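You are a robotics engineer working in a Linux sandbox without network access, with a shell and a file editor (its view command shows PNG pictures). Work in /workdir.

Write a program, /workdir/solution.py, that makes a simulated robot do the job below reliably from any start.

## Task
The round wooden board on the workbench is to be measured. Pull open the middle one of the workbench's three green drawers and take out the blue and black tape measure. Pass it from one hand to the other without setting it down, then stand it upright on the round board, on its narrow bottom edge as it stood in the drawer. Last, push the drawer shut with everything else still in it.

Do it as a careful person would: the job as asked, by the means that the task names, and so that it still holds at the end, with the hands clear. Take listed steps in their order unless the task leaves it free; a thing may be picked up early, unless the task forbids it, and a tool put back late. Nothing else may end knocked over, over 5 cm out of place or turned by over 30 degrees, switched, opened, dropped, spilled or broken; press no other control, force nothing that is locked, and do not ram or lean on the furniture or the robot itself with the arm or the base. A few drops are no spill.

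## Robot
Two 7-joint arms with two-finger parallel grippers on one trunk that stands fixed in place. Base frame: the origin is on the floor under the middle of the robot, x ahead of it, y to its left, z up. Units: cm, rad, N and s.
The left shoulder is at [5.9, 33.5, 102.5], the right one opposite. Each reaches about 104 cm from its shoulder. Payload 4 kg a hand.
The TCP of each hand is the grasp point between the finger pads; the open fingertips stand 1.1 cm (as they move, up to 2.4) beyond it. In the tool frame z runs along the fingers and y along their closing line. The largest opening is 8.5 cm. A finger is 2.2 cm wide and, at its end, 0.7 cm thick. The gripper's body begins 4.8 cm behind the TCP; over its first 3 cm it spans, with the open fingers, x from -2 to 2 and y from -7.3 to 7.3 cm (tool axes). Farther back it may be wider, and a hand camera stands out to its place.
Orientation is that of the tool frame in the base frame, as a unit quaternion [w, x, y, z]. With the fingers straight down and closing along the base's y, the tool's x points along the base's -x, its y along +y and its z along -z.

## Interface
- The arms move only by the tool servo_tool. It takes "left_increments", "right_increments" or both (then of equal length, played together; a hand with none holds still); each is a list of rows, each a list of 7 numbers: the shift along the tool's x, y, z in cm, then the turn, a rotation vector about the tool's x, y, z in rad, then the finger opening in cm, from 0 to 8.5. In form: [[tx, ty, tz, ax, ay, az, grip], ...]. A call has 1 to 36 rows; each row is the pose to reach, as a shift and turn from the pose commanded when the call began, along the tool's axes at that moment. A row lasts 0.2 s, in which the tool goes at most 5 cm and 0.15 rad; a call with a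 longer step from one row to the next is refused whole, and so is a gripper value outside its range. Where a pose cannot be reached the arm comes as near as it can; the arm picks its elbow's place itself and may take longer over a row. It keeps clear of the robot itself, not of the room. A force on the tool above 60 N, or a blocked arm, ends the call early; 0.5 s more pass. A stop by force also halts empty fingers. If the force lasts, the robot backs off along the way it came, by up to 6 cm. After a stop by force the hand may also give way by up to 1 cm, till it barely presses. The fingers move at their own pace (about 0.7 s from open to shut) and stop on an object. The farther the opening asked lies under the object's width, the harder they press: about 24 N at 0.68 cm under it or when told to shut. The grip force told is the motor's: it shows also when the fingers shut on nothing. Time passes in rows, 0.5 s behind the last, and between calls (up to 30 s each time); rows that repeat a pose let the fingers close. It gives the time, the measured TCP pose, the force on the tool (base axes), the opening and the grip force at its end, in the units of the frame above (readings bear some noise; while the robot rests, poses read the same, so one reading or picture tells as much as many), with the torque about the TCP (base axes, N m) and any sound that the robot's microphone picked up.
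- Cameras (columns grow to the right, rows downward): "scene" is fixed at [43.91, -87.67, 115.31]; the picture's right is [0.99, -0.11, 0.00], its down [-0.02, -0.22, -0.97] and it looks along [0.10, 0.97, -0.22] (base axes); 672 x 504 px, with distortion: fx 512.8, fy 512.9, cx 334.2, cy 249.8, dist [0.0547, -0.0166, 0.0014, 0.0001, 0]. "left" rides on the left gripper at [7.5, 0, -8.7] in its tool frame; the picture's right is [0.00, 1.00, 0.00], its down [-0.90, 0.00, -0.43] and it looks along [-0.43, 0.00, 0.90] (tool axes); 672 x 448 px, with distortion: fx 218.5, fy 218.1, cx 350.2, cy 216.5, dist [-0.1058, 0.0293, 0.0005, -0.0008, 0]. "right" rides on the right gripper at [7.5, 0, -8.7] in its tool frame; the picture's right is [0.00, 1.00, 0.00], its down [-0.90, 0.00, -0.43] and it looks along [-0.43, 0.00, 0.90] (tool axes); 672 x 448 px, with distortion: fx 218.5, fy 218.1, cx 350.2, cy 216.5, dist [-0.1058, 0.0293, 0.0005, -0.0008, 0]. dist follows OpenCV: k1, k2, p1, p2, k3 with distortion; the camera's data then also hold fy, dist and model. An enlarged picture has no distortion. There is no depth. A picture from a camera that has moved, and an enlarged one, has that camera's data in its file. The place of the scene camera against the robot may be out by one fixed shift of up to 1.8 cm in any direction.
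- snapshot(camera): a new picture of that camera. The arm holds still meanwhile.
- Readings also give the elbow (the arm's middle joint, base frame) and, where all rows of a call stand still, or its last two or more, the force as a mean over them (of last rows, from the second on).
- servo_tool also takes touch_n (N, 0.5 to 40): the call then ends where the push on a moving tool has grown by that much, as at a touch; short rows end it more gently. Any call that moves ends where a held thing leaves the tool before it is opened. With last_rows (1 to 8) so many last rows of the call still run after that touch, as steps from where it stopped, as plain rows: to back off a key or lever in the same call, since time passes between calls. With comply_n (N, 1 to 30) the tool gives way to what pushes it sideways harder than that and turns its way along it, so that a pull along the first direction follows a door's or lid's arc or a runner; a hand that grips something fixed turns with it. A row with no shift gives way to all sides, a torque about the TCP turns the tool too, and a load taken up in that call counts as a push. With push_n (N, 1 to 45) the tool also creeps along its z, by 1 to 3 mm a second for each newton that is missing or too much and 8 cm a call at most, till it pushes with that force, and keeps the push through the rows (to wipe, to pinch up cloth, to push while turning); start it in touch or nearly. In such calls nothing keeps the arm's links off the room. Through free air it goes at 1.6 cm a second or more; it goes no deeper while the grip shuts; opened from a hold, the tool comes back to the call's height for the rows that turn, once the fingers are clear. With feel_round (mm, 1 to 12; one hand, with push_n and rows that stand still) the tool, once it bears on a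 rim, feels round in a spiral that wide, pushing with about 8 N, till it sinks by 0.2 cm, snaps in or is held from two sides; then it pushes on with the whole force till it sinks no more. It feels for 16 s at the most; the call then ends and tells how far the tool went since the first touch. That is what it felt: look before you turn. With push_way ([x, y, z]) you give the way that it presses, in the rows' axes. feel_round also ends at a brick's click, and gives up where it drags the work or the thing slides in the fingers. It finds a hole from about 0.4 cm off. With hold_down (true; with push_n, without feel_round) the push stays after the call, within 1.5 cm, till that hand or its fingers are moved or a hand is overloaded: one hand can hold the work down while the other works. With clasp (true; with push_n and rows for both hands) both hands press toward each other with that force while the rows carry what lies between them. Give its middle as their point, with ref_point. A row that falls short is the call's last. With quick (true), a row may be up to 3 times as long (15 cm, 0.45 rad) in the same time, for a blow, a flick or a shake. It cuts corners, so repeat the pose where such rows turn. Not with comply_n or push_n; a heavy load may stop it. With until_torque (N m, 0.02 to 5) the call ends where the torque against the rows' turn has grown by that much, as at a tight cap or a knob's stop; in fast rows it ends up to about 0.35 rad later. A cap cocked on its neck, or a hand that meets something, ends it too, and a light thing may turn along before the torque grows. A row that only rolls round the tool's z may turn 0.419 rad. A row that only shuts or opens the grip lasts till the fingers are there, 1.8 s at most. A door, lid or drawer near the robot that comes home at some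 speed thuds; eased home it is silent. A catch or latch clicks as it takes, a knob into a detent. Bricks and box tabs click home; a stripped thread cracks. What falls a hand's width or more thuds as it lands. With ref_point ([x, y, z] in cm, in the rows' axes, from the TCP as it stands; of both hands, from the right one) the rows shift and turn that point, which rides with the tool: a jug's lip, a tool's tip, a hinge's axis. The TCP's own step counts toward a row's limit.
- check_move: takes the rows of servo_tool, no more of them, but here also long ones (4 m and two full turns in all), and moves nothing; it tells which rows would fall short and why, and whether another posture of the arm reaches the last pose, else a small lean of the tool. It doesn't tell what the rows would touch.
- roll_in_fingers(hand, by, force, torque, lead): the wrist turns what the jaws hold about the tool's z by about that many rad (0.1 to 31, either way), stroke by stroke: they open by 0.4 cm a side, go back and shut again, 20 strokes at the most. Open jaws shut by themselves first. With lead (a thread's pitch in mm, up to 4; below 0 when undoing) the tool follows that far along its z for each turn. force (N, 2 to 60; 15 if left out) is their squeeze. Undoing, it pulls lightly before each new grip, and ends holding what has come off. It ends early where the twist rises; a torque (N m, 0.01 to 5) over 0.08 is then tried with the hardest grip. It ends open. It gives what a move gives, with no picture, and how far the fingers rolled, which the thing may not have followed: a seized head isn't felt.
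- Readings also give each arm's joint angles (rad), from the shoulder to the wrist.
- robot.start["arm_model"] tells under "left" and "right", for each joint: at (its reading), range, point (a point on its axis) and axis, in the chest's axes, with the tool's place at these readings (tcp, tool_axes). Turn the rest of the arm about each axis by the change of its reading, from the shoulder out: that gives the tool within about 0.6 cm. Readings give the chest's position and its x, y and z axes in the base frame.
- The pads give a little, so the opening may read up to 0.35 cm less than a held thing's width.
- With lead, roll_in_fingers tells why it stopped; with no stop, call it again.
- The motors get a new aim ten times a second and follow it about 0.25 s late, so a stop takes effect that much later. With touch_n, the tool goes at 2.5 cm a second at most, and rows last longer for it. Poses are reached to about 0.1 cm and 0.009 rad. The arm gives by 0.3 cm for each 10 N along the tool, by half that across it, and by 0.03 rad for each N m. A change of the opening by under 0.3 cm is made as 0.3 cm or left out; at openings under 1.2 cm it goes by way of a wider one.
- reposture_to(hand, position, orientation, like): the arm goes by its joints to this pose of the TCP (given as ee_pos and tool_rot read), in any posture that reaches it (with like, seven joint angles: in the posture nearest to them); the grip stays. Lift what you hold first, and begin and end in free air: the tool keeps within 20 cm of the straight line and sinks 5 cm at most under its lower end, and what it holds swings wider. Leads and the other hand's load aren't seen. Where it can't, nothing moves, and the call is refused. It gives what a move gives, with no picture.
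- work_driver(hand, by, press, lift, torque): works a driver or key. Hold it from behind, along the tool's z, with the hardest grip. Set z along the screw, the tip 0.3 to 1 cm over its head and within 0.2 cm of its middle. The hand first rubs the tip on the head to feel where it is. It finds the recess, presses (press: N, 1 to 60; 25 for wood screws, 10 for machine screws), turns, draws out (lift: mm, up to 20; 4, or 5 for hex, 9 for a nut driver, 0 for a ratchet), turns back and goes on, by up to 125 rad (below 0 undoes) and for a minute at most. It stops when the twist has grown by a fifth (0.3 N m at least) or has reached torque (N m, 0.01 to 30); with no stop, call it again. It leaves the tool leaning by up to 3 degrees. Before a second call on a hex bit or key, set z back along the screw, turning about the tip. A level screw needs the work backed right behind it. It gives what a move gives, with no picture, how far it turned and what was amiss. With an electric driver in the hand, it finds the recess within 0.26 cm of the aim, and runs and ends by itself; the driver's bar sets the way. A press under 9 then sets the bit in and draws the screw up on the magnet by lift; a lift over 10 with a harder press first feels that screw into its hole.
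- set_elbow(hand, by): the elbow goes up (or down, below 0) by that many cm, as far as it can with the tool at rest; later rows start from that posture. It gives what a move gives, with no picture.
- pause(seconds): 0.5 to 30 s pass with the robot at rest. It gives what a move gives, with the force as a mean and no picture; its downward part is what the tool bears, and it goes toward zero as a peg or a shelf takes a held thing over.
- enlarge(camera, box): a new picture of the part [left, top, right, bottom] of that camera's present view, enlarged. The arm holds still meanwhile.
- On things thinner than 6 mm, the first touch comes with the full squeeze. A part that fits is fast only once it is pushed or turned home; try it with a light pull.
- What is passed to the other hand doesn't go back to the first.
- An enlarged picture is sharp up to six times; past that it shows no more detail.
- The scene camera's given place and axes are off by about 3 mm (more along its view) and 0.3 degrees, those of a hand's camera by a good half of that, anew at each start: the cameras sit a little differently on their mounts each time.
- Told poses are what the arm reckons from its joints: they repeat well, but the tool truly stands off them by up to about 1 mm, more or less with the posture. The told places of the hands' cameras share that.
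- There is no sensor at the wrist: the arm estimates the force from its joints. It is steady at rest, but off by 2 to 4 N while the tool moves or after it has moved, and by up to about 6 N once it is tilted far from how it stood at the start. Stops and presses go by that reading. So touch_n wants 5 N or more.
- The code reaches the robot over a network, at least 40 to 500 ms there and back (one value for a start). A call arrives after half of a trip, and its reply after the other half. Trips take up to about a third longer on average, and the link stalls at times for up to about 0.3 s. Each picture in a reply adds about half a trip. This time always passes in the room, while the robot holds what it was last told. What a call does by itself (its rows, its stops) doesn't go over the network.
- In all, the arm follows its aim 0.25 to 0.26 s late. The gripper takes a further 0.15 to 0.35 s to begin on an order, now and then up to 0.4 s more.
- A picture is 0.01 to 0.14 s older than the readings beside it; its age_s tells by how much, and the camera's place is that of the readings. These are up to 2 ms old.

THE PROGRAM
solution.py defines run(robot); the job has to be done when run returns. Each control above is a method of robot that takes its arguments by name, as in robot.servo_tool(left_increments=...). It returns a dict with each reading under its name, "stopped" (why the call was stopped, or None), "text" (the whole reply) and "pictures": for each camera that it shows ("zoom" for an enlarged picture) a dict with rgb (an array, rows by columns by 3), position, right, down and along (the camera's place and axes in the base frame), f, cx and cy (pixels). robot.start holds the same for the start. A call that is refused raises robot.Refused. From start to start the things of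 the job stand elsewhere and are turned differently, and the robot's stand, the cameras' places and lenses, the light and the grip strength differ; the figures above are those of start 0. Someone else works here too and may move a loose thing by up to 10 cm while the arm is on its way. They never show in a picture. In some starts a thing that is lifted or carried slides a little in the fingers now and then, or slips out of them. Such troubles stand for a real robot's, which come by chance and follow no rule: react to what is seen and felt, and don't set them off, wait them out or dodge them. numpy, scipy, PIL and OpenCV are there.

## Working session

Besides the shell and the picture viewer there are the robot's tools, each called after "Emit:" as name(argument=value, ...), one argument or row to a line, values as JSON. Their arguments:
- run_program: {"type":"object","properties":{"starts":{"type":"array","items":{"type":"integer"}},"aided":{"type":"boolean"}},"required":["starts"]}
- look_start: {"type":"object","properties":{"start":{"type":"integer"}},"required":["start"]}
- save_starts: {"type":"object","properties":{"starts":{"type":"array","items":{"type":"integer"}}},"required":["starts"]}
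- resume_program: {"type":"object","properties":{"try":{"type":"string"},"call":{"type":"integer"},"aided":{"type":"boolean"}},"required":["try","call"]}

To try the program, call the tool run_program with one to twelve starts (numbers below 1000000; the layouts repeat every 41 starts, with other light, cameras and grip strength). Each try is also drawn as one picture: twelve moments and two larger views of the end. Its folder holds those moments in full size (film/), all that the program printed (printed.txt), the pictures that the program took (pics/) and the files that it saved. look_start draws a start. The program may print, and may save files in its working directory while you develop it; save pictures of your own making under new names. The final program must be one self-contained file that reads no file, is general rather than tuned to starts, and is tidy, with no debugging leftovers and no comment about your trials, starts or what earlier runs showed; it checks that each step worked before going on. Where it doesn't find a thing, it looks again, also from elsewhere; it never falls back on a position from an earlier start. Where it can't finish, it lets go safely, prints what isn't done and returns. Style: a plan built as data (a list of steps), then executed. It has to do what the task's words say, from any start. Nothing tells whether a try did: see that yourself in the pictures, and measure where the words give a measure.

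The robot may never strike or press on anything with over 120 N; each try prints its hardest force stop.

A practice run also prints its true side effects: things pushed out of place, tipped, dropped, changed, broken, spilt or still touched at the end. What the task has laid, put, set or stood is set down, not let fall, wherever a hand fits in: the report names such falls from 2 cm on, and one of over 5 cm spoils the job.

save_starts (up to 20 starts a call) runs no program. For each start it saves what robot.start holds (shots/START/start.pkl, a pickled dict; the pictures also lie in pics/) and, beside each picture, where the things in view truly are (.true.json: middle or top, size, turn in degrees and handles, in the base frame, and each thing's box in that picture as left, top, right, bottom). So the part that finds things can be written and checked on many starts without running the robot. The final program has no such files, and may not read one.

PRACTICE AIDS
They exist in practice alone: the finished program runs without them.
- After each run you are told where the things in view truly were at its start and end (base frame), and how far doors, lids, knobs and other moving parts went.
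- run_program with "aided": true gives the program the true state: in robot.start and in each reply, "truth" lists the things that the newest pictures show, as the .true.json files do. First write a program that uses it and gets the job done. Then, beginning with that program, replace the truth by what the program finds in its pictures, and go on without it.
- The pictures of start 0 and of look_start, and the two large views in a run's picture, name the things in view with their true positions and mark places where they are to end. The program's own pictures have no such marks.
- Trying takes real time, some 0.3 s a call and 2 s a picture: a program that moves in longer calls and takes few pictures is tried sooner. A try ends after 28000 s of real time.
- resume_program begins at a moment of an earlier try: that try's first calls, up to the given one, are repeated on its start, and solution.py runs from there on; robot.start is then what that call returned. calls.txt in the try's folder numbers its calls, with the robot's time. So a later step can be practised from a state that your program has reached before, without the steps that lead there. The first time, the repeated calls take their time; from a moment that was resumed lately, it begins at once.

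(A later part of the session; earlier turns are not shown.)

```bash
cd /workdir; for d in runs/013*; do echo "## $d"; grep -v "^    \|==\|^\[0 " $d/log.txt | cut -c1-200; done
```

```text
## runs/013_start44
[13 31s] see_drawer s=22.72 err [-0.1  -0.05]
[13 31s] see_tape [13.55  8.27 72.  ] -168 err [ 0.04 -0.1  -0.1 ] yaw 1 tilt 0/1
[18 49s] see_tape [13.45  8.16 72.  ] -170 err [-0.07 -0.2  -0.1 ] yaw -1 tilt 0/1
[29 74s] see_hold moved [ 0.09 -0.55 -2.81]  prior 
[37 94s] see_hold moved [-0.3   0.48  0.92] err [ 0.31 -0.05 -0.56] yaw 0 tilt 1/0 prior err [ 0.01 -0.05 -0.09] yaw 0 tilt 0/0
[37 94s] see_board [ 90.88 -17.79  87.  ] err [-0.48 -0.11]
[39 100s] serv right stopped in row 17 (right hand): the force on the tool changed by as much as was asked; the commanded pose now lies on the row's line, as far along as the tool got
[43 105s] see_tape [ 62.71 -15.89  90.4 ] 10 err [-0.07  0.13 -0.1 ] yaw -0 tilt 0/1
[56 143s] shut -0.047660577006389815 [ 0.15 -0.27  0.  ] 0.37481406
## runs/013_start48
[13 35s] see_drawer s=23.13 err [0.23 0.19]
[13 35s] see_tape [10.12  9.59 72.  ] -17 err [ 0.31  0.4  -0.1 ] yaw 1 tilt 0/1
[17 51s] see_tape [10.62  9.72 72.  ] -16 err [-0.13  0.13 -0.1 ] yaw 2 tilt 0/1
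[28 77s] see_hold moved [-0.04  0.15  1.13]  prior 
[36 101s] see_hold moved [-0.02 -0.22  6.2 ] err [-0.02  0.04 -0.02] yaw -0 tilt 6/2 prior err [-0.04  0.04 -0.24] yaw -0 tilt 0/2
[36 101s] see_board [ 91.89 -15.62  87.  ] err [1.61 3.12]
[38 103s] see_hold moved [  0.62  -4.49 -22.65] err [1.09 0.08 4.46] yaw -0 tilt 22/7 prior err [-0.1   0.08  0.04] yaw -0 tilt 0/7
[38 103s] see_board [ 91.89 -15.62  87.  ] err [1.61 3.12]
[40 106s] see_hold moved [0.98 4.68 9.96] err [ 0.13 -0.11 -0.42] yaw -0 tilt 10/15 prior err [ 1.03 -0.11  4.25] yaw -0 tilt 0/15
[40 106s] see_board [ 93.49 -12.42  87.  ] err [ 0.01 -0.08]
[42 115s] serv right stopped in row 19 (right hand): the force on the tool changed by as much as was asked; the commanded pose now lies on the row's line, as far along as the tool got
[46 121s] see_tape [ 65.87 -15.25  90.4 ] -6 err [-0.33 -0.26 -0.1 ] yaw 2 tilt 0/1
[59 162s] shut -0.15666361355094693 [0.56 0.47 0.  ] 0.34033543
## runs/013_start52
## runs/013_start55
[5 3s] see_board [ 89.89 -15.32  87.  ] err [ 2.61 -3.78]
[18 39s] see_drawer s=29.94 err [0.04 0.11]
[18 39s] see_tape [10.17 12.07 72.  ] 69 err [ 0.14  0.04 -0.1 ] yaw 0 tilt 0/1
[21 47s] see_tape [10.21 12.27 72.  ] 69 err [-0.06 -0.   -0.1 ] yaw 1 tilt 0/1
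[32 74s] see_hold moved [ 0.11  0.09 -0.48]  prior 
[40 94s] see_hold moved [-0.07  0.16 -2.31]  prior 
[40 94s] see_board [ 92.7  -19.29  87.  ] 
[42 96s] see_hold moved [-0.08  0.05 -0.52] err [ 0.07  0.03 -0.38] yaw 0 tilt 0/3 prior err [-0.    0.03 -0.33] yaw 0 tilt 0/3
[42 96s] see_board [ 92.7  -19.29  87.  ] err [-0.2   0.19]
[44 102s] serv right stopped in row 19 (right hand): the force on the tool changed by as much as was asked; the commanded pose now lies on the row's line, as far along as the tool got
[48 108s] see_tape NONE
## runs/013_start56
[2 3s] see_board None 
[4 5s] see_board None 
[6 8s] see_board None 
## runs/013_start57
[2 3s] see_board [92.83 -2.33 87.  ] err [ 0.67 -0.17]
[15 37s] see_drawer s=22.87 err [-0.06 -0.03]
[15 37s] see_tape [10.96  7.48 72.  ] 173 err [-0.04 -0.05 -0.1 ] yaw 1 tilt 0/1
[19 52s] see_tape [10.87  7.59 72.  ] 171 err [-0.14  0.04 -0.1 ] yaw -0 tilt 0/1
[30 77s] see_hold moved [-0.19  0.12  0.66]  prior 
[38 98s] see_hold moved [0.03 0.03 2.33] err [ 0.12 -0.16 -0.31] yaw 0 tilt 2/1 prior err [ 0.13 -0.16 -0.29] yaw 0 tilt 0/1
[38 98s] see_board [93.63 -2.74 87.  ] err [-0.13  0.24]
[40 105s] serv right stopped in row 20 (right hand): the force on the tool changed by as much as was asked; the commanded pose now lies on the row's line, as far along as the tool got
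[44 112s] see_tape [ 65.31 -15.49  90.4 ] -160 err [ 0.12 -0.25 -0.1 ] yaw -1 tilt 0/1
[53 143s] serv right heard: thud
[57 149s] shut -0.09494851436032548 [ 0.2  -0.01  0.  ] 0.3919844
## runs/013_start60
[13 41s] see_drawer s=29.58 err [-0.21 -0.06]
[13 41s] see_tape [12.07 10.01 72.  ] 91 err [-0.05  0.1  -0.1 ] yaw 1 tilt 0/1
[17 57s] see_tape [11.99  9.81 72.  ] 90 err [ 0.16  0.02 -0.1 ] yaw 0 tilt 0/1
[28 85s] see_hold moved [ 0.19 -0.21 -0.55]  prior 
[36 106s] see_hold moved [0.08 0.04 1.39] err [ 0.03 -0.17 -0.09] yaw -0 tilt 2/1 prior err [ 0.11 -0.17 -0.05] yaw -0 tilt 0/1
[36 106s] see_board [85.54 -6.06 87.  ] err [ 0.56 -0.64]
[38 108s] see_hold moved [0.03 0.14 0.44] err [-0.01  0.   -0.2 ] yaw -1 tilt 0/1 prior err [ 0.02  0.   -0.06] yaw -1 tilt 0/1
[38 108s] see_board [85.54 -6.06 87.  ] err [ 0.56 -0.64]
[40 110s] see_hold moved [0.04 0.09 0.58] err [-0.05  0.01 -0.27] yaw -1 tilt 1/1 prior err [-0.02  0.01 -0.18] yaw -1 tilt 0/1
[40 110s] see_board [85.54 -6.06 87.  ] err [ 0.56 -0.64]
## runs/013_start67
[10 8s] see_board None 
[10 8s] see_board None 
[10 8s] see_board [70.97 48.05 87.  ] 
[23 46s] see_drawer s=21.79 err [0.17 0.14]
[23 46s] see_tape [15.35 -2.7  72.  ] -92 err [ 0.09  0.61 -0.1 ] yaw 0 tilt 0/1
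[27 60s] see_tape [15.95 -2.93 72.  ] -92 err [-0.12  0.01 -0.1 ] yaw -0 tilt 0/1
[39 91s] see_hold moved [ 0.01 -0.03  2.05] err [-0.13  0.05 -0.03] yaw 2 tilt 44/43 prior err [-0.13  0.05 -0.06] yaw 0 tilt 44/43
[48 115s] see_hold moved [-0.07 -0.45 -2.79]  prior 
[48 115s] see_board [71.25 48.32 87.  ] 
[50 122s] serv left stopped in row 22 (left hand): the force on the tool changed by as much as was asked; the commanded pose now lies on the row's line, as far along as the tool got
[54 128s] see_tape [50.54 -9.66 90.4 ] -33 
[57 139s] REFUSED reposture_to it found no way there; nothing moved
[66 172s] serv right heard: thud
[70 178s] shut -0.44179112770271445 [0.18 0.34 0.  ] 0.29508469
```

```bash
cd /workdir && cat dev/a_head.py dev/b_shapes.py
```

```text
"""Take the tape measure from the middle drawer, pass it to the other hand, stand it on the round board, shut the drawer.

Lengths are in cm. The bench frame has its origin on the floor under the shut middle drawer's handle, x into the
bench and y along it to the left. The tape frame has its origin in the middle of the reel, x toward the blade's hook,
y across the case and z up.
"""
from collections import namedtuple
from functools import lru_cache
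from itertools import product

import cv2
import numpy as np
from scipy.ndimage import map_coordinates
from scipy.optimize import minimize
from scipy.spatial import ConvexHull
from scipy.spatial.distance import cdist
from scipy.spatial.transform import Rotation

HANDS = ("left", "right")
OTHER = {"left": "right", "right": "left"}
X, Y, Z = np.eye(3)


class Failed(Exception):
    """A step that could not be done."""


# ---------------------------------------------------------------- poses (4 x 4 matrices)

def unit(v):
    v = np.asarray(v, float)
    return v / np.linalg.norm(v, axis=-1, keepdims=True)


def pose(position=(0, 0, 0), axes=None):
    T = np.eye(4)
    T[:3, 3] = position
    if axes is not None:
        T[:3, :3] = axes
    return T


def turn(axis, degrees):
    return pose(axes=Rotation.from_rotvec(np.radians(degrees) * np.asarray(axis, float)).as_matrix())


def aimed(position, z, x):
    """The pose with this z axis and its x axis as near to the given one as it can be."""
    z = unit(z)
    x = unit(np.asarray(x, float) - z * np.dot(x, z))
    return pose(position, np.column_stack([x, np.cross(z, x), z]))


def flat(x, y, heading, z=0.0):
    return pose((x, y, z)) @ turn(Z, heading)


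def heading_of(v):
    return float(np.degrees(np.arctan2(v[1], v[0])))


def inv(T):
    return np.linalg.inv(T)


def carry(T, points):
    return np.asarray(points, float) @ np.swapaxes(T[..., :3, :3], -1, -2) + (
        T[:3, 3] if T.ndim == 2 else T[..., None, :3, 3])


def backed(T, distance):
    return T @ pose((0, 0, -distance))


def raised(T, height):
    return pose((0, 0, height)) @ T


def as_row(T):
    """The shift and the rotation vector of one pose or of many."""
    return np.concatenate([T[..., :3, 3], Rotation.from_matrix(T[..., :3, :3]).as_rotvec()], -1)


def from_rows(rows):
    T = np.tile(np.eye(4), (len(rows), 1, 1))
    T[:, :3, 3], T[:, :3, :3] = rows[:, :3], Rotation.from_rotvec(rows[:, 3:]).as_matrix()
    return T


def gap(A, B):
    """Distance and angle (rad) between two poses."""
    return np.linalg.norm(as_row(inv(A) @ B).reshape(2, 3), axis=1)


def level_distance(a, b):
    return np.linalg.norm(np.subtract(a, b)[..., :2], axis=-1)


def box_distance(points, boxes):
    """Signed distance of points (..., 3) to the nearest of the boxes, each given as (low corner, high corner)."""
    nearest = np.full(points.shape[:-1], np.inf)
    for low, high in boxes:
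        d = np.maximum(np.subtract(low, points), points - high)
        nearest = np.minimum(nearest, np.linalg.norm(np.maximum(d, 0), axis=-1) + np.minimum(d.max(-1), 0))
    return nearest


# ---------------------------------------------------------------- the arms

ARM_BALLS = 11
HAND_BALLS = np.array([(0, 0, -10), (0, 4, -6), (0, -4, -6), (0, 3, -0.5), (0, -3, -0.5), (7, 0, -10.5), (5, 0, -15)])
BALL_RADII = np.array([5.2] * ARM_BALLS + [4.5, 3.5, 3.5, 3, 3, 3, 4.5])


class Arm:
    """The kinematics of one arm, worked out for many postures at once."""

    def __init__(self, start, hand):
        model = start["arm_model"][hand]
        chest = pose(start["chest position"], np.array(start["chest axes"]).T)
        self.low, self.high = np.array(model["range"]).T
        self.points = carry(chest, model["point"])
        self.axes = unit(np.array(model["axis"]) @ chest[:3, :3].T)
        self.tool = chest @ aimed(model["tcp"], model["tool_axes"][2], model["tool_axes"][0])
        self.tool, self.points, self.axes = (a[0] for a in self.forward(-np.array([model["at"]])))
        self.signs = np.sign(self.axes.sum(1))
        self.shoulder = self.points[1]
        self.upper, self.fore = np.linalg.norm(self.points[[3, 5]] - self.points[[1, 3]], axis=1)
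        self.hand = np.linalg.norm(self.tool[:3, 3] - self.points[5])

    def forward(self, q):
        """Tool poses, joint places and joint axes for the joint angles q (n, 7)."""
        T = np.tile(np.eye(4), (len(q), 1, 1))
        points, axes = np.empty((2, len(q), 7, 3))
        for i, (point, axis) in enumerate(zip(self.points, self.axes)):
            R = T[:, :3, :3]
            points[:, i], axes[:, i] = R @ point + T[:, :3, 3], R @ axis
            K = np.cross(np.eye(3), axis)
            angle = q[:, i, None, None]
            T[:, :3, :3] = R @ (np.eye(3) + np.sin(angle) * K + (1 - np.cos(angle)) * (K @ K))
            T[:, :3, 3] = points[:, i] - T[:, :3, :3] @ point
        return T @ self.tool, points, axes

    def approach(self, q, goals, rounds):
        """Move each posture toward its goal pose with the least joint motion; also gives the miss that is left (m, rad)."""
        for left in range(rounds, -1, -1):
            T, points, axes = self.forward(q)
            D = goals[:, :3, :3] @ T[:, :3, :3].transpose(0, 2, 1)
            twist = np.column_stack([D[:, 2, 1] - D[:, 1, 2], D[:, 0, 2] - D[:, 2, 0], D[:, 1, 0] - D[:, 0, 1]]) / 2
            miss = np.hstack([(goals[:, :3, 3] - T[:, :3, 3]) / 100, twist])
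            if not left:
                return q, np.linalg.norm(miss, axis=1)
            Jt = np.concatenate([np.cross(axes, T[:, None, :3, 3] - points) / 100, axes], 2)
            step = (Jt @ np.linalg.solve(Jt.transpose(0, 2, 1) @ Jt + 1e-4 * np.eye(6), miss[..., None]))[..., 0]
            q = q + step / np.maximum(1, np.abs(step).max(1, keepdims=True) / 0.5)

    def postures(self, goal, swivels=np.arange(-75, 76, 15)):
        """Postures that reach a pose with the elbow swung by these angles from its highest place, wrist either way."""
        line = goal[:3, 3] - goal[:3, 2] * self.hand - self.shoulder
        span = np.linalg.norm(line)
        if not abs(self.upper - self.fore) + 5 < span < self.upper + self.fore - 0.5:
            return np.empty((0, 7))
        lift = np.arccos((self.upper ** 2 + span ** 2 - self.fore ** 2) / (2 * self.upper * span))
        bend = np.arccos((span ** 2 - self.upper ** 2 - self.fore ** 2) / (2 * self.upper * self.fore))
        base = Rotation.from_matrix(aimed((0, 0, 0), line, -Z)[:3, :3])
        upper = base * Rotation.from_euler("ZY", [(np.radians(s), -lift) for s in swivels])
        fore = upper * Rotation.from_euler("Y", bend)
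        wrist = (fore.inv() * Rotation.from_matrix(goal[:3, :3] @ self.tool[:3, :3].T)).as_euler("ZYZ")
        arm = np.column_stack([upper.as_euler("ZYZ"), np.full(len(swivels), bend)])
        q = np.vstack([np.hstack([arm, wrist]), np.hstack([arm, wrist * (1, -1, 1) + (np.pi, 0, np.pi)])]) * self.signs
        q, miss = self.approach((q + np.pi) % (2 * np.pi) - np.pi, np.tile(goal, (len(q), 1, 1)), 4)
        return q[(miss < 2e-3) & (self.slack(q) > 0.05)]

    def slack(self, q):
        return np.minimum(q - self.low, self.high - q).min(-1)

    def balls(self, q):
        """The middles of balls that cover the arm and the hand."""
        T, points, _ = self.forward(q)
        shoulder, elbow, wrist, palm = points[:, 1], points[:, 3], points[:, 5], carry(T, [(0, 0, -17)])[:, 0]
        links = [np.linspace(shoulder, elbow, 6, axis=1)[:, 2:], np.linspace(elbow, wrist, 6, axis=1)[:, 1:],
                 np.linspace(wrist, palm, 3, axis=1)[:, 1:]]
        return np.concatenate([*links, carry(T, HAND_BALLS)], 1)


# ---------------------------------------------------------------- shapes of the furniture, the hands and the tape measure

BENCH_TOP, BENCH_EDGE, BENCH_HALF = 85.0, 0.7, 65.0
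HANDLE_HEIGHT, HANDLE_SPACING = 72.5, 37.2
DRAWER_FLOOR, DRAWER_RIM, PANEL_TOP = 68.6, 77.3, 80.0
BOARD_RADIUS, BOARD_TOP = 9.9, 87.0
BENCH = [((BENCH_EDGE, -BENCH_HALF, 81), (70, BENCH_HALF, BENCH_TOP)), ((3.4, -58, 0), (70, 58, 81))]
DRAWER_RIMS = [((3.4, -18.5, 75.5), (5.2, 18.5, PANEL_TOP)), ((5.2, -17.1, 75.5), (6.2, 17.1, DRAWER_RIM)),
               ((5.2, 15.9, 75.5), (38, 17.1, DRAWER_RIM)), ((5.2, -17.1, 75.5), (38, -15.9, DRAWER_RIM))]
DRAWER_BULK = ((-0.6, -18.5, 66), (38, 18.5, PANEL_TOP))
DRAWER_CONTENTS = ((6.2, -15.9, DRAWER_FLOOR), (38, 15.9, 72.0))
BENCH_CLUTTER = [((18, -BENCH_HALF, BENCH_TOP), (70, -33, 94)), ((24, 10, BENCH_TOP), (70, BENCH_HALF, 93)),
                 ((9, -33, BENCH_TOP), (52, 10, BOARD_TOP)), ((52, -BENCH_HALF, BENCH_TOP), (70, BENCH_HALF, 102))]
NEIGHBOURS = [((-90, 69, 0), (70, 130, 121)), ((-130, -170, 0), (70, -112, 190))]
TRUNK = [((-16, -45, 0), (16, 45, 74)), ((-9, -3, 74), (-3, 3, 175)),
         ((1.4, 29, 74), (10.4, 38, 98)), ((1.4, -38, 74), (10.4, -29, 98))]

CAMERA = aimed((7.5, 0, -8.7), (-0.431, 0, 0.902), Y)
FINGERTIP = 2.3
TAPE_WIDTH, TAPE_FOOT, REEL_RADIUS = 3.2, 3.4, 2.7
TAPE_OUTLINE = [(-3.1, -3.4), (3.4, -3.4), (3.7, -3.1), (3.7, -0.8), (3.4, 0.8), (2.95, 2.0), (2.1, 2.8), (1.2, 3.2),
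                (0, 3.3), (-1.1, 3.1), (-2.15, 2.5), (-2.95, 1.6), (-3.35, 0.3), (-3.45, -0.9), (-3.45, -3.0)]


def prism(outline, axis, low, high):
    """The corners of a convex outline drawn out along one axis."""
    return np.vstack([np.insert(np.array(outline, float), axis, end, axis=1) for end in (low, high)])


def rectangle(left, right, bottom, top):
    return [(left, bottom), (right, bottom), (right, top), (left, top)]


def circle(radius, corners):
    angles = np.arange(corners) * 2 * np.pi / corners
    return radius * np.column_stack([np.cos(angles), np.sin(angles)])


class Solid:
    """A body made of prisms, with points along all their edges."""

    def __init__(self, parts):
        self.parts = parts
        self.planes = [np.unique(ConvexHull(part).equations.round(5), axis=0) for part in parts]
        edges = []
        for part in parts:
            near, far = np.split(part, 2)
            edges += [*zip(near, far), *zip(near, np.roll(near, 1, 0)), *zip(far, np.roll(far, 1, 0))]
        self.points = np.vstack([np.linspace(a, b, int(np.linalg.norm(b - a) / 0.45) + 1, endpoint=False)
                                 for a, b in edges])

    def distance(self, points):
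        return np.min([(points @ planes[:, :3].T + planes[:, 3]).max(-1) for planes in self.planes], axis=0)


@lru_cache(maxsize=None)
def fingers(opening):
    """The two fingers with their links, in the tool frame."""
    y = opening / 2
    z = np.sqrt(5.75 ** 2 - (y - 0.57) ** 2) - 4.4
    knuckle = (6.2 + 0.17 * y, -6.9 - 0.45 * y)
    parts = [prism([(y, z + 1.05), (y + 0.65, z + 1.05), (y + 1.1, z + 0.3), (y + 1.1, z - 2.7), (y, z - 2.7)], 0, -1.15, 1.15),
             prism([(y, z - 2.7), (y + 1.15, z - 2.7), (y + 2.95, z - 3.7), (y + 3.2, z - 4.5), (y, z - 4.5)], 0, -1.55, 1.55),
             prism([(y, z - 4.5), (y + 3.2, z - 4.5), knuckle, (knuckle[0] - 0.4, -9.5), (0.8, -9.5), (0.8, -7.5)], 0, -1.95, 1.95)]
    return Solid(parts + [part * (1, -1, 1) for part in parts])


PALM = Solid([prism([(-2.2, -4.8), (2.2, -4.8), (4.0, -8), (3.7, -10.2), (-3.7, -10.2), (-4.0, -8)], 0, -1.5, 1.5),
              prism(circle(3.9, 10), 2, -22, -10.2),
              prism(rectangle(-5.3, -3.1, -12.1, -8.3), 1, -1.7, 1.7),
              prism([(6.35, -9.4), (8.7, -8.4), (9.75, -10.6), (7.6, -11.6), (3.5, -12.8), (3.5, -11.4)], 1, -1.3, 1.3),
              prism(rectangle(3.3, 7.8, -16.6, -13.8), 1, -4.5, 4.5)])

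CASE = prism(TAPE_OUTLINE, 1, -1.4, 1.4)
REELS = {side: prism(circle(REEL_RADIUS, 20), 1, 1.4 * side, 1.55 * side) for side in (-1, 1)}
BADGES = {-1: prism(rectangle(-2.0, 2.0, -1.2, 1.15), 1, -1.55, -1.56), 1: prism(rectangle(-1.1, 1.1, -2.1, 2.3), 1, 1.6, 1.65)}
BUTTON = prism([(1.45, 3.1), (1.6, 3.4), (2.05, 3.35), (2.9, 2.5), (2.85, 2.15)], 1, -0.65, 0.65)
TAPE = Solid([CASE, *REELS.values(), BUTTON])
```

```bash
cd /workdir && cat dev/c_vision.py
```

```text
# ---------------------------------------------------------------- seeing

class View:
    """A picture with its camera, and the mask of what is not hidden in it."""

    def __init__(self, picture):
        self.rgb = picture["rgb"].astype(np.float32)
        self.place = np.array(picture["position"], float)
        self.axes = np.array([picture["right"], picture["down"], picture["along"]], float)
        self.focal = np.array([picture["f"], picture.get("fy", picture["f"])], float)
        self.centre = np.array([picture["cx"], picture["cy"]], float)
        self.lens = np.array(picture.get("dist", np.zeros(5)), float)
        self.clear = np.ones(self.rgb.shape[:2], np.float32)

    def hide(self, bodies):
        """Leave out what lies behind convex bodies, each given by its corners."""
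        hidden = np.zeros_like(self.clear)
        for corners in bodies:
            pixels = self.pixels(corners)
            pixels = pixels[np.isfinite(pixels[:, 0])]
            if len(pixels) > 2:
                fill(hidden, pixels, 1)
        self.clear *= 1 - cv2.dilate(hidden, np.ones((5, 5), np.uint8))
        return self

    def pixels(self, points):
        local = (points - self.place) @ self.axes.T
        ahead = local[..., 2] > 0.3 * np.linalg.norm(local, axis=-1)
        x, y = np.moveaxis(local[..., :2] / np.where(ahead, local[..., 2], np.nan)[..., None], -1, 0)
        k1, k2, p1, p2, k3 = self.lens
        r = x * x + y * y
        radial = 1 + r * (k1 + r * (k2 + r * k3))
        bent = np.stack([x * radial + 2 * p1 * x * y + p2 * (r + 2 * x * x),
                         y * radial + 2 * p2 * x * y + p1 * (r + 2 * y * y)], -1)
        return bent * self.focal + self.centre

    def at_height(self, pixel, height):
        """Where the ray through a pixel meets a level plane."""
        matrix = np.array([[self.focal[0], 0, self.centre[0]], [0, self.focal[1], self.centre[1]], [0, 0, 1]])
        straight = cv2.undistortPoints(np.array([[pixel]], float), matrix, self.lens)[0, 0]
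        ray = np.append(straight, 1) @ self.axes
        return self.place + ray * (height - self.place[2]) / min(ray[2], -1e-3)

    def sample(self, layer, points):
        """The values of an image layer at points in space; nan where they are out of sight."""
        where = np.nan_to_num(np.moveaxis(self.pixels(points), -1, 0)[::-1], nan=-9)
        return np.where(map_coordinates(self.clear, where, order=1) > 0.99, map_coordinates(layer, where, order=1), np.nan)

    def smooth(self, sigma):
        return np.moveaxis(cv2.GaussianBlur(self.rgb, (0, 0), sigma), -1, 0)

    def tones(self):
        """Warmth (0 for wood, about -0.4 for grey, lower for blue) and lightness (1 for well-lit wood) of each pixel."""
        red, green, blue = self.smooth(0.7)
        warmth, light = np.log((red + 6) / (blue + 6)), red + green + blue
        return warmth - np.percentile(warmth[light > np.percentile(light, 75)], 65), light / np.percentile(light, 90)


def fill(image, pixels, value):
    hull = cv2.convexHull(np.round(np.clip(pixels, -2000, 3000) * 16).astype(np.int32))
    cv2.fillConvexPoly(image, hull, value, cv2.LINE_8, 4)


def ramp(values, low, high):
    return np.clip((values - low) / (high - low), 0, 1)


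def climb(score, steps, evaluations=250):
    """The offsets from zero that give the best score, and that score."""
    steps = np.array(steps, float)
    best = np.zeros(len(steps))
    for size in (1.0, 0.4):
        found = minimize(lambda x: -score(x * steps), best, method="Nelder-Mead",
                         options={"initial_simplex": best + size * np.eye(len(steps) + 1, len(steps), -1),
                                  "maxfev": evaluations // 2, "xatol": 0.02, "fatol": np.inf})
        best = found.x
    return best * steps, -found.fun


def level_grid(xs, ys, height):
    return np.stack(np.broadcast_arrays(xs[:, None], ys[None, :], height), -1).astype(float)


def sight_bench(views):
    """A rough bench frame from the outline of its bright wooden top, or None."""
    cells = np.arange(-150.0, 151.0)
    votes = []
    for view in views:
        red, green, blue = view.smooth(1.5)
        warmth = view.sample((red + green) / 2 - blue, level_grid(cells, cells, BENCH_TOP))
        near = np.linalg.norm(level_grid(cells, cells, BENCH_TOP) - view.place, axis=-1) < 4 * (view.place[2] - BENCH_TOP)
        wood = np.percentile(((red + green) / 2 - blue)[view.clear > 0], 95)
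        votes.append(np.where(near, np.nan_to_num(2 * ramp(warmth, 0.45 * wood, 0.7 * wood) - 1), 0))
    seen = np.clip(np.sum(votes, 0), -1, 1).astype(np.float32)
    half, deep, rim = int(BENCH_HALF), 18, 12
    outline = -np.ones((rim + deep, 2 * (half + rim)), np.float32)
    outline[rim:, rim:-rim] = 1
    best, frame = 0.25 * outline.size, None
    for heading in np.arange(-100, 101, 1.5):
        turned = cv2.warpAffine(seen, cv2.getRotationMatrix2D((150, 150), -heading, 1), seen.shape)
        match = cv2.matchTemplate(turned[155:], outline, cv2.TM_CCORR)
        row, column = np.unravel_index(match.argmax(), match.shape)
        if match[row, column] > best:
            best = match[row, column]
            frame = turn(Z, heading) @ pose((row + 4.5 + rim - BENCH_EDGE, column - 150.5 + rim + half, 0))
    return frame


def marks(start, end, bright_side=(0, 0, 0)):
    """Points along an edge with its bright side, or along a bright bar: rows of point, direction and bright side."""
    points = np.linspace(start, end, int(np.clip(np.linalg.norm(np.subtract(end, start)) * 2, 5, 50)))
    return np.stack(np.broadcast_arrays(points, unit(np.subtract(end, start)), np.array(bright_side, float)), 1)


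def handle_marks(y):
    return np.vstack([marks((0, y - 4.5, HANDLE_HEIGHT), (0, y + 4.5, HANDLE_HEIGHT))]
                     + [marks((0.8, y + end, HANDLE_HEIGHT), (3, y + end, HANDLE_HEIGHT))[k:k + 1].repeat(2, 0)
                        for end in (-5.4, 5.4) for k in range(5)])


HANDLE_MARKS = [handle_marks(y) for y in (0, -HANDLE_SPACING, HANDLE_SPACING)]
BENCH_MARKS = np.vstack([marks((BENCH_EDGE, -55, BENCH_TOP), (BENCH_EDGE, 55, BENCH_TOP), X), *HANDLE_MARKS])
DRAWER_MARKS = np.vstack([HANDLE_MARKS[0], marks((3.4, -17, PANEL_TOP), (3.4, 17, PANEL_TOP), X),
                          marks((6, 17.1, DRAWER_RIM), (19, 17.1, DRAWER_RIM), -Y),
                          marks((6, -17.1, DRAWER_RIM), (19, -17.1, DRAWER_RIM), Y)])


def contrast(view, light, frame, rows, width):
    """How well the marks, placed by a frame, stand out in a picture: 0 to 1 for each, nan where unseen."""
    points = carry(frame, rows[:, 0])
    along, bright = rows[:, 1] @ frame[:3, :3].T, rows[:, 2] @ frame[:3, :3].T
    across = unit(np.cross(along, points - view.place))
    bar = ~bright.any(1)
    across *= np.where(bar, 0.7 + width, width * np.sign((across * bright).sum(1)))[:, None]
    middle, ahead, behind = view.sample(light, np.stack([points, points + across, points - across]))
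    return np.tanh(np.where(bar, middle - np.maximum(ahead, behind), ahead - behind))


def log_light(view, sigma):
    return np.log(view.smooth(sigma).mean(0) + 8)


def fit_marks(views, frame, rows, span_x, span_y):
    """The frame near the given one that lays the marks best onto the pictures."""
    def score(lights, width, trial):
        return sum(np.nansum(contrast(view, light, trial, rows, width)) for view, light in zip(views, lights))

    lights = [log_light(view, 1.5) for view in views]
    shifts = product(np.arange(-span_x, span_x + 0.1, 0.5), np.arange(-span_y, span_y + 0.1, 0.5))
    frame = max((frame @ flat(x, y, 0) for x, y in shifts), key=lambda trial: score(lights, 0.7, trial))
    for sigma, width, step in ((1.5, 0.7, 0.7), (0.8, 0.25, 0.2)):
        lights = [log_light(view, sigma) for view in views]
        frame = frame @ flat(*climb(lambda d: score(lights, width, frame @ flat(*d)), [step] * 3, 160)[0])
    return frame


def marks_show(views, frame, rows):
    """The mean contrast of the marks in the view that shows them best; 0 if none shows most of them."""
    values = [contrast(view, log_light(view, 0.8), frame, rows, 0.4) for view in views]
    return max([np.nanmean(v) for v in values if np.isfinite(v).mean() > 0.6], default=0.0)


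def sight_board(view, bench, least_share):
    """The middle of the round board's top, found as a disc that is redder than the bench round it, or None."""
    cell = 0.4
    grid = carry(bench, level_grid(np.arange(-6, 72, cell), np.arange(-BENCH_HALF, BENCH_HALF, cell), BOARD_TOP))
    red, green, blue = view.smooth(0.8)
    warmth, light = view.tones()
    redness = view.sample(np.log((red + 6) / (green + 6)) - 0.25 * warmth, grid)
    wooden = view.sample(ramp(warmth, -0.3, -0.15) * ramp(light, 0.35, 0.5), grid) > 0.9
    if wooden.sum() < 2000:
        return None
    plain = np.median(redness[wooden])
    reddish = np.where(wooden, 2 * ramp(redness, plain + 0.02, plain + 0.08) - 1, 0)
    reach = int(13 / cell)
    radius = cell * np.hypot(*np.mgrid[-reach:reach + 1, -reach:reach + 1])
    zones = (radius < BOARD_RADIUS, (radius > BOARD_RADIUS) & (radius < 12.5))
    inside, around, inside_seen, around_seen = (
        cv2.filter2D(layer, -1, zone / zones[0].sum(), borderType=cv2.BORDER_CONSTANT)
        for layer in (reddish, wooden * 1.0) for zone in zones)
    best = np.unravel_index((inside - 0.3 * around).argmax(), inside.shape)
    fits = inside[best] > 0.6 * inside_seen[best] and around[best] < -0.4 * around_seen[best]
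    return grid[best] if fits and inside[best] > least_share else None


def blueness(view):
    return ramp(view.tones()[0], -0.55, -0.8)


class TapeMatch:
    """Scores poses of the tape measure by drawing it into a picture and comparing the colours."""

    def __init__(self, view, near):
        self.view = view
        middle = np.nan_to_num(view.pixels(near), nan=-999)
        reach = 9 * view.focal[0] / ((near - view.place) @ view.axes[2])
        size = np.array(view.clear.shape[::-1])
        self.corner, end = (np.clip(middle + side * abs(reach), 0, size).astype(int) for side in (-1, 1))
        self.window = np.s_[self.corner[1]:end[1], self.corner[0]:end[0]]
        self.scale = 200 / max(2 * abs(reach), 1)
        warmth, light = view.tones()
        is_blue = blueness(view)
        other = np.maximum(ramp(warmth, -0.28, -0.14) * ramp(light, 0.22, 0.36), ramp(light, 0.85, 1.0)) * (1 - is_blue)
        dark = 1 - is_blue - other
        gains = [dark - other - is_blue, 3 * is_blue - other, 1 - 2 * is_blue, is_blue, np.ones_like(dark)]
        self.empty = min(end - self.corner) < 8
        if not self.empty:
            self.case, self.blue, self.badge, self.is_blue, self.clear = (
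                cv2.resize((gain * view.clear)[self.window], None, fx=self.scale, fy=self.scale,
                           interpolation=cv2.INTER_AREA if self.scale < 1 else cv2.INTER_LINEAR) for gain in gains)

    def draw(self, T):
        """An image of the tape measure at a pose: 1 for the case, 2 for blue parts, 3 for the label or the clip."""
        eye = carry(inv(T), self.view.place)
        side = 1 if eye[1] > 0 else -1
        parts = [(REELS[-side], 2), (CASE, 1)]
        parts.insert(2 if (eye - BUTTON.mean(0)) @ (0.65, 0, 0.76) > 0 else 0, (BUTTON, 2))
        parts += [(REELS[side], 2), (BADGES[side], 3)] if abs(eye[1]) > 1.55 else []
        parts.insert(0, (REELS[side], 2))
        image = np.zeros(self.case.shape, np.uint8)
        pixels = self.view.pixels(carry(T, np.vstack([corners for corners, _ in parts])))
        pixels = np.nan_to_num((pixels - self.corner + 0.5) * self.scale - 0.5, nan=-99)
        for corners, kind in parts:
            fill(image, pixels[:len(corners)], kind)
            pixels = pixels[len(corners):]
        return image

    def score(self, T):
        if self.empty:
            return 0.0
        image = self.draw(T)
        return float(self.case[image == 1].sum() + self.blue[image == 2].sum() + 0.5 * self.badge[image == 3].sum())

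    def agreement(self, T):
        """The share of the drawn case that looks like it, and the overlap of drawn and seen blue."""
        if self.empty:
            return 0.0, 0.0
        image = self.draw(T)
        near = cv2.dilate(image, np.ones((15, 15), np.uint8)) > 0
        case = (1 + self.case[image == 1].sum() / (self.clear[image == 1].sum() + 50)) / 2
        blue = 2 * self.is_blue[image == 2].sum() / (self.clear[image == 2].sum() + self.is_blue[near].sum() + 20)
        return float(case), float(blue)


def fit_standing(matches, T):
    """Shift and turn a resting tape measure on its support till it fits the pictures best."""
    def moved(d):
        return pose(T[:3, 3] + (d[0], d[1], 0), turn(Z, d[2])[:3, :3] @ T[:3, :3])

    offsets, score = climb(lambda d: sum(match.score(moved(d)) for match in matches), (0.5, 0.5, 8))
    return moved(offsets), score


def fit_held(matches, T):
    """Slide and turn a held tape measure between the pads till it fits the pictures best."""
    def moved(d):
        return T @ pose((d[0], 0, d[1])) @ turn(Y, d[2])

    def score(d):
        return sum(match.score(moved(d)) for match in matches) - 15 * np.sum(np.square(d / (1, 1, 10)))

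    slides = np.arange(-2.0, 2.1, 0.5)
    rough = max(np.array(list(product(slides, slides, np.arange(-48, 49, 12)))), key=score)
    return moved(rough + climb(lambda d: score(rough + d), (0.3, 0.3, 5))[0])


RESTING = [(np.eye(4), TAPE_FOOT), (turn(X, 90), TAPE_WIDTH / 2), (turn(X, -90), TAPE_WIDTH / 2)]


def sight_tape(view, support):
    """The pose of the tape measure at rest, or None; support(point) gives the height of what lies under a point."""
    blue = cv2.GaussianBlur(blueness(view) * view.clear, (0, 0), view.focal[0] / 25)
    for _ in range(3):
        row, column = np.unravel_index(blue.argmax(), blue.shape)
        if blue[row, column] < 0.02:
            return None
        cv2.circle(blue, (int(column), int(row)), int(view.focal[0] / 5), 0, -1)
        for level in (DRAWER_FLOOR, BENCH_TOP, BOARD_TOP):
            near = view.at_height((column, row), level + 4)
            if support(near) != level:
                continue
            match = TapeMatch(view, near)
            fits = []
            for attitude, height in RESTING:
                shifts = product((-2.4, -1.2, 0, 1.2, 2.4), (-2.4, -1.2, 0, 1.2, 2.4), range(0, 360, 30))
                trials = sorted((flat(near[0] + x, near[1] + y, heading, level + height) @ attitude
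                                 for x, y, heading in shifts), key=match.score)
                T = fit_standing([match], trials[-1])[0]
                fits += [fit_standing([match], T @ inv(attitude) @ turn(Z, angle) @ attitude) for angle in (0, 90, 180, 270)]
            T = max(fits, key=lambda fit: fit[1])[0]
            case, blue_share = match.agreement(T)
            if case > 0.7 and blue_share > 0.35:
                return T
    return None
```

```bash
cd /workdir && cat dev/d_body.py
```

```text
# ---------------------------------------------------------------- moving

FREE, CARRYING, CAREFUL, FEELING = 3.5, 2.0, 0.8, 0.2  # cm a row
WIDE_OPEN = 8.5

Option = namedtuple("Option", "hand penalty poses detail", defaults=[None])
Route = namedtuple("Route", "cost option posture")


class Body:
    """The robot: its newest readings, its pictures, and moves that keep clear of the known obstacles."""

    def __init__(self, robot):
        self.robot, self.readings = robot, robot.start
        self.arms = {hand: Arm(robot.start, hand) for hand in HANDS}
        self.orders = dict.fromkeys(HANDS, WIDE_OPEN)
        self.obstacles = {"trunk": (np.eye(4), TRUNK)}

    def pose(self, hand):
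        axes = Rotation.from_quat(np.roll(self.readings[hand + "_tool_rot"], -1)).as_matrix()
        return pose(self.readings[hand + "_ee_pos"], axes)

    def joints(self, hand):
        return np.array([self.readings[hand + "_joint angles"]], float)

    def opening(self, hand):
        return self.readings[hand + "_gripper_width"]

    def view(self, picture):
        parts = {hand: fingers(round(self.opening(hand), 1)).parts + PALM.parts[:1] for hand in HANDS}
        return View(picture).hide(carry(self.pose(hand), part) for hand in HANDS for part in parts[hand])

    def look(self, camera):
        return self.view(self.robot.snapshot(camera=camera)["pictures"][camera])

    def servo(self, hand, rows, **more):
        rows = [[*map(float, row), float(self.orders[hand])] for row in rows]
        self.readings = self.robot.servo_tool(**{hand + "_increments": rows}, **more)

    def grip(self, hand, opening):
        """Open or shut the fingers; gives the opening that they reach."""
        self.orders[hand] = opening
        self.servo(hand, np.zeros((4, 6)))
        return self.opening(hand)

    def probe(self, hand, goal, pace, **more):
        """Go straight toward a pose till something stops the hand; gives the distance that is left."""
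        for _ in range(3):
            way = as_row(inv(self.pose(hand)) @ goal)
            count = int(max(np.linalg.norm(way[:3]) / pace, np.linalg.norm(way[3:]) / min(0.13, 0.06 * pace))) + 1
            self.servo(hand, np.outer(np.arange(1, count + 1)[:36] / count, way), **more)
            if self.readings["stopped"] or count <= 36:
                break
        return gap(self.pose(hand), goal)[0]

    def move(self, hand, goal, pace=FREE):
        if self.probe(hand, goal, pace) > 1.2 or gap(self.pose(hand), goal)[1] > 0.08:
            raise Failed(f"the {hand} hand did not get through: {self.readings['stopped'] or 'out of reach'}")

    def swing(self, hand, posture):
        """Go to a posture by the joints, in short stretches."""
        start = self.joints(hand)[0]
        for q in np.linspace(start, posture, int(np.abs(posture - start).max() / 1.3) + 2)[1:]:
            T = self.arms[hand].forward(q[None])[0][0]
            self.readings = self.robot.reposture_to(
                hand=hand, position=T[:3, 3].tolist(), like=q.tolist(),
                orientation=np.roll(Rotation.from_matrix(T[:3, :3]).as_quat(), 1).tolist())
            if self.readings["stopped"] or np.abs(self.joints(hand) - q).max() > 0.4:
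                raise Failed(f"the {hand} arm did not take the posture asked")

    def leaned_back(self, hand, T, degrees):
        """A tool pose with the wrist leaned toward the shoulder, which lengthens the reach."""
        across = unit(np.cross(T[:3, 3] - self.arms[hand].shoulder, Z))
        return pose(T[:3, 3], (turn(across, degrees) @ T)[:3, :3])

    def strain(self, hand, q, with_hand=False, with_other=True):
        """What postures cost for being near a joint's end, an obstacle or the other arm; infinite if too near."""
        arm, count = self.arms[hand], None if with_hand else ARM_BALLS
        balls = arm.balls(q)[:, :count]
        room = [box_distance(carry(inv(frame), balls), boxes) for name, (frame, boxes) in self.obstacles.items()
                if with_hand or name != "drawer"]
        if with_other:
            others = self.arms[OTHER[hand]].balls(self.joints(OTHER[hand]))[0]
            room.append((cdist(balls.reshape(-1, 3), others) - BALL_RADII).min(1).reshape(len(q), -1) - 1)
        clearance = (np.min(room, 0) - BALL_RADII[:count]).min(1)
        margins = np.array([clearance / 8, arm.slack(q) / 0.4, (np.abs(q[:, 3]) - 0.2) / 0.6])
        cost = (4 * ramp(margins, 1, 0) ** 2).sum(0) + ramp(np.abs(q[:, 5]), 0.4, 0) + ramp(balls[:, 3, 2], 125, 90)
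        return np.where(margins.min(0) > 0.15, cost, np.inf)

    def comfort(self, hand, goal):
        """The strain of the best posture for a pose, wherever the other arm may be."""
        q = self.arms[hand].postures(goal, (-50, -25, 0, 25, 50))
        return self.strain(hand, q, with_other=False).min() if len(q) else np.inf

    def trace(self, hand, q, starts, ends, **checks):
        """Follow straight ways as the servo would; gives the postures at their ends and the worst strain on each."""
        ways = as_row(inv(starts) @ ends)
        count = int(max(np.linalg.norm(ways[:, :3], axis=1).max() / 5, np.linalg.norm(ways[:, 3:], axis=1).max() / 0.2)) + 1
        q, worst = q.copy(), np.zeros(len(q))
        for share in np.arange(1, count + 1) / count:
            live = np.isfinite(worst)
            if live.any():
                q[live], miss = self.arms[hand].approach(q[live], starts[live] @ from_rows(share * ways[live]), 2)
                worst[live] = np.maximum(worst[live], np.where(miss < 5e-3, self.strain(hand, q[live], **checks), np.inf))
        return q, worst

    def routes(self, hand, options, straight=False, with_other=True):
        """The ways to run through the options' poses, cheapest first; their first pose is in free air."""
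        if not options:
            return []
        poses, now = np.array([option.poses for option in options]), self.joints(hand)
        owners = np.arange(len(options))
        q, cost = self.trace(hand, now.repeat(len(options), 0), np.array([self.pose(hand)] * len(options)), poses[:, 0],
                             with_hand=not straight, with_other=with_other)
        if not straight:
            found = [self.arms[hand].postures(first) for first in poses[:, 0]]
            postures = np.vstack(found)
            swings = [self.strain(hand, now + share * (postures - now), True, with_other)
                      for share in np.linspace(0.05, 1, 20) if len(postures)]
            owners = np.append(owners, np.repeat(owners, [len(each) for each in found]))
            q, cost = np.vstack([q, postures]), np.append(cost, np.max(swings, 0) + 1 if swings else [])
        cost = 0.3 * cost + 0.2 * np.abs(q - now).max(1) + np.array([option.penalty for option in options])[owners]
        kept = np.flatnonzero(np.isfinite(cost))
        ends, worst = q[kept], np.zeros(len(kept))
        for stretch in range(1, poses.shape[1]):
            if not len(kept):
                return []
            ends, strain = self.trace(hand, ends, *poses[owners[kept], stretch - 1:stretch + 1].swapaxes(0, 1),
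                                      with_other=with_other)
            live = np.isfinite(strain)
            kept, ends, worst = kept[live], ends[live], np.maximum(worst, strain)[live]
        return sorted((Route(cost[k] + strain, options[owners[k]], q[k] if k >= len(options) else None)
                       for k, strain in zip(kept, worst)), key=lambda route: route.cost)

    def begin(self, options, straight=False):
        """Take a hand to the first pose of the option that suits it best; gives that option."""
        for attempt in range(3):
            routes = sorted((route for hand in HANDS for route in self.routes(
                hand, [option for option in options if option.hand == hand], straight)), key=lambda route: route.cost)
            if not routes:
                break
            _, option, posture = routes[min(3 * attempt, len(routes) - 1)]
            try:
                if posture is None:
                    self.move(option.hand, option.poses[0], CARRYING if straight else FREE)
                else:
                    self.swing(option.hand, posture)
                return option
            except self.robot.Refused:
                continue
        raise Failed("no clear way for the arm")

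    def make_way(self, hand, places):
        """Rest a hand high up on its own side, away from these places."""
        def crowding(point):
            return 8 * ramp(level_distance(places, point).min(), 45, 15)

        if self.pose(hand)[2, 3] > 100 and crowding(self.pose(hand)[:3, 3]) < 1:
            return
        shoulder = self.arms[hand].shoulder
        rests = [flat(*shoulder[:2], np.sign(shoulder[1]) * outward) @ aimed((38, 0, 110), -Z, camera_side)
                 for outward in range(-20, 101, 20) for camera_side in (X, Y, -X, -Y)]
        self.orders[hand] = WIDE_OPEN
        self.begin([Option(hand, crowding(rest[:3, 3]), [rest]) for rest in rests])
```

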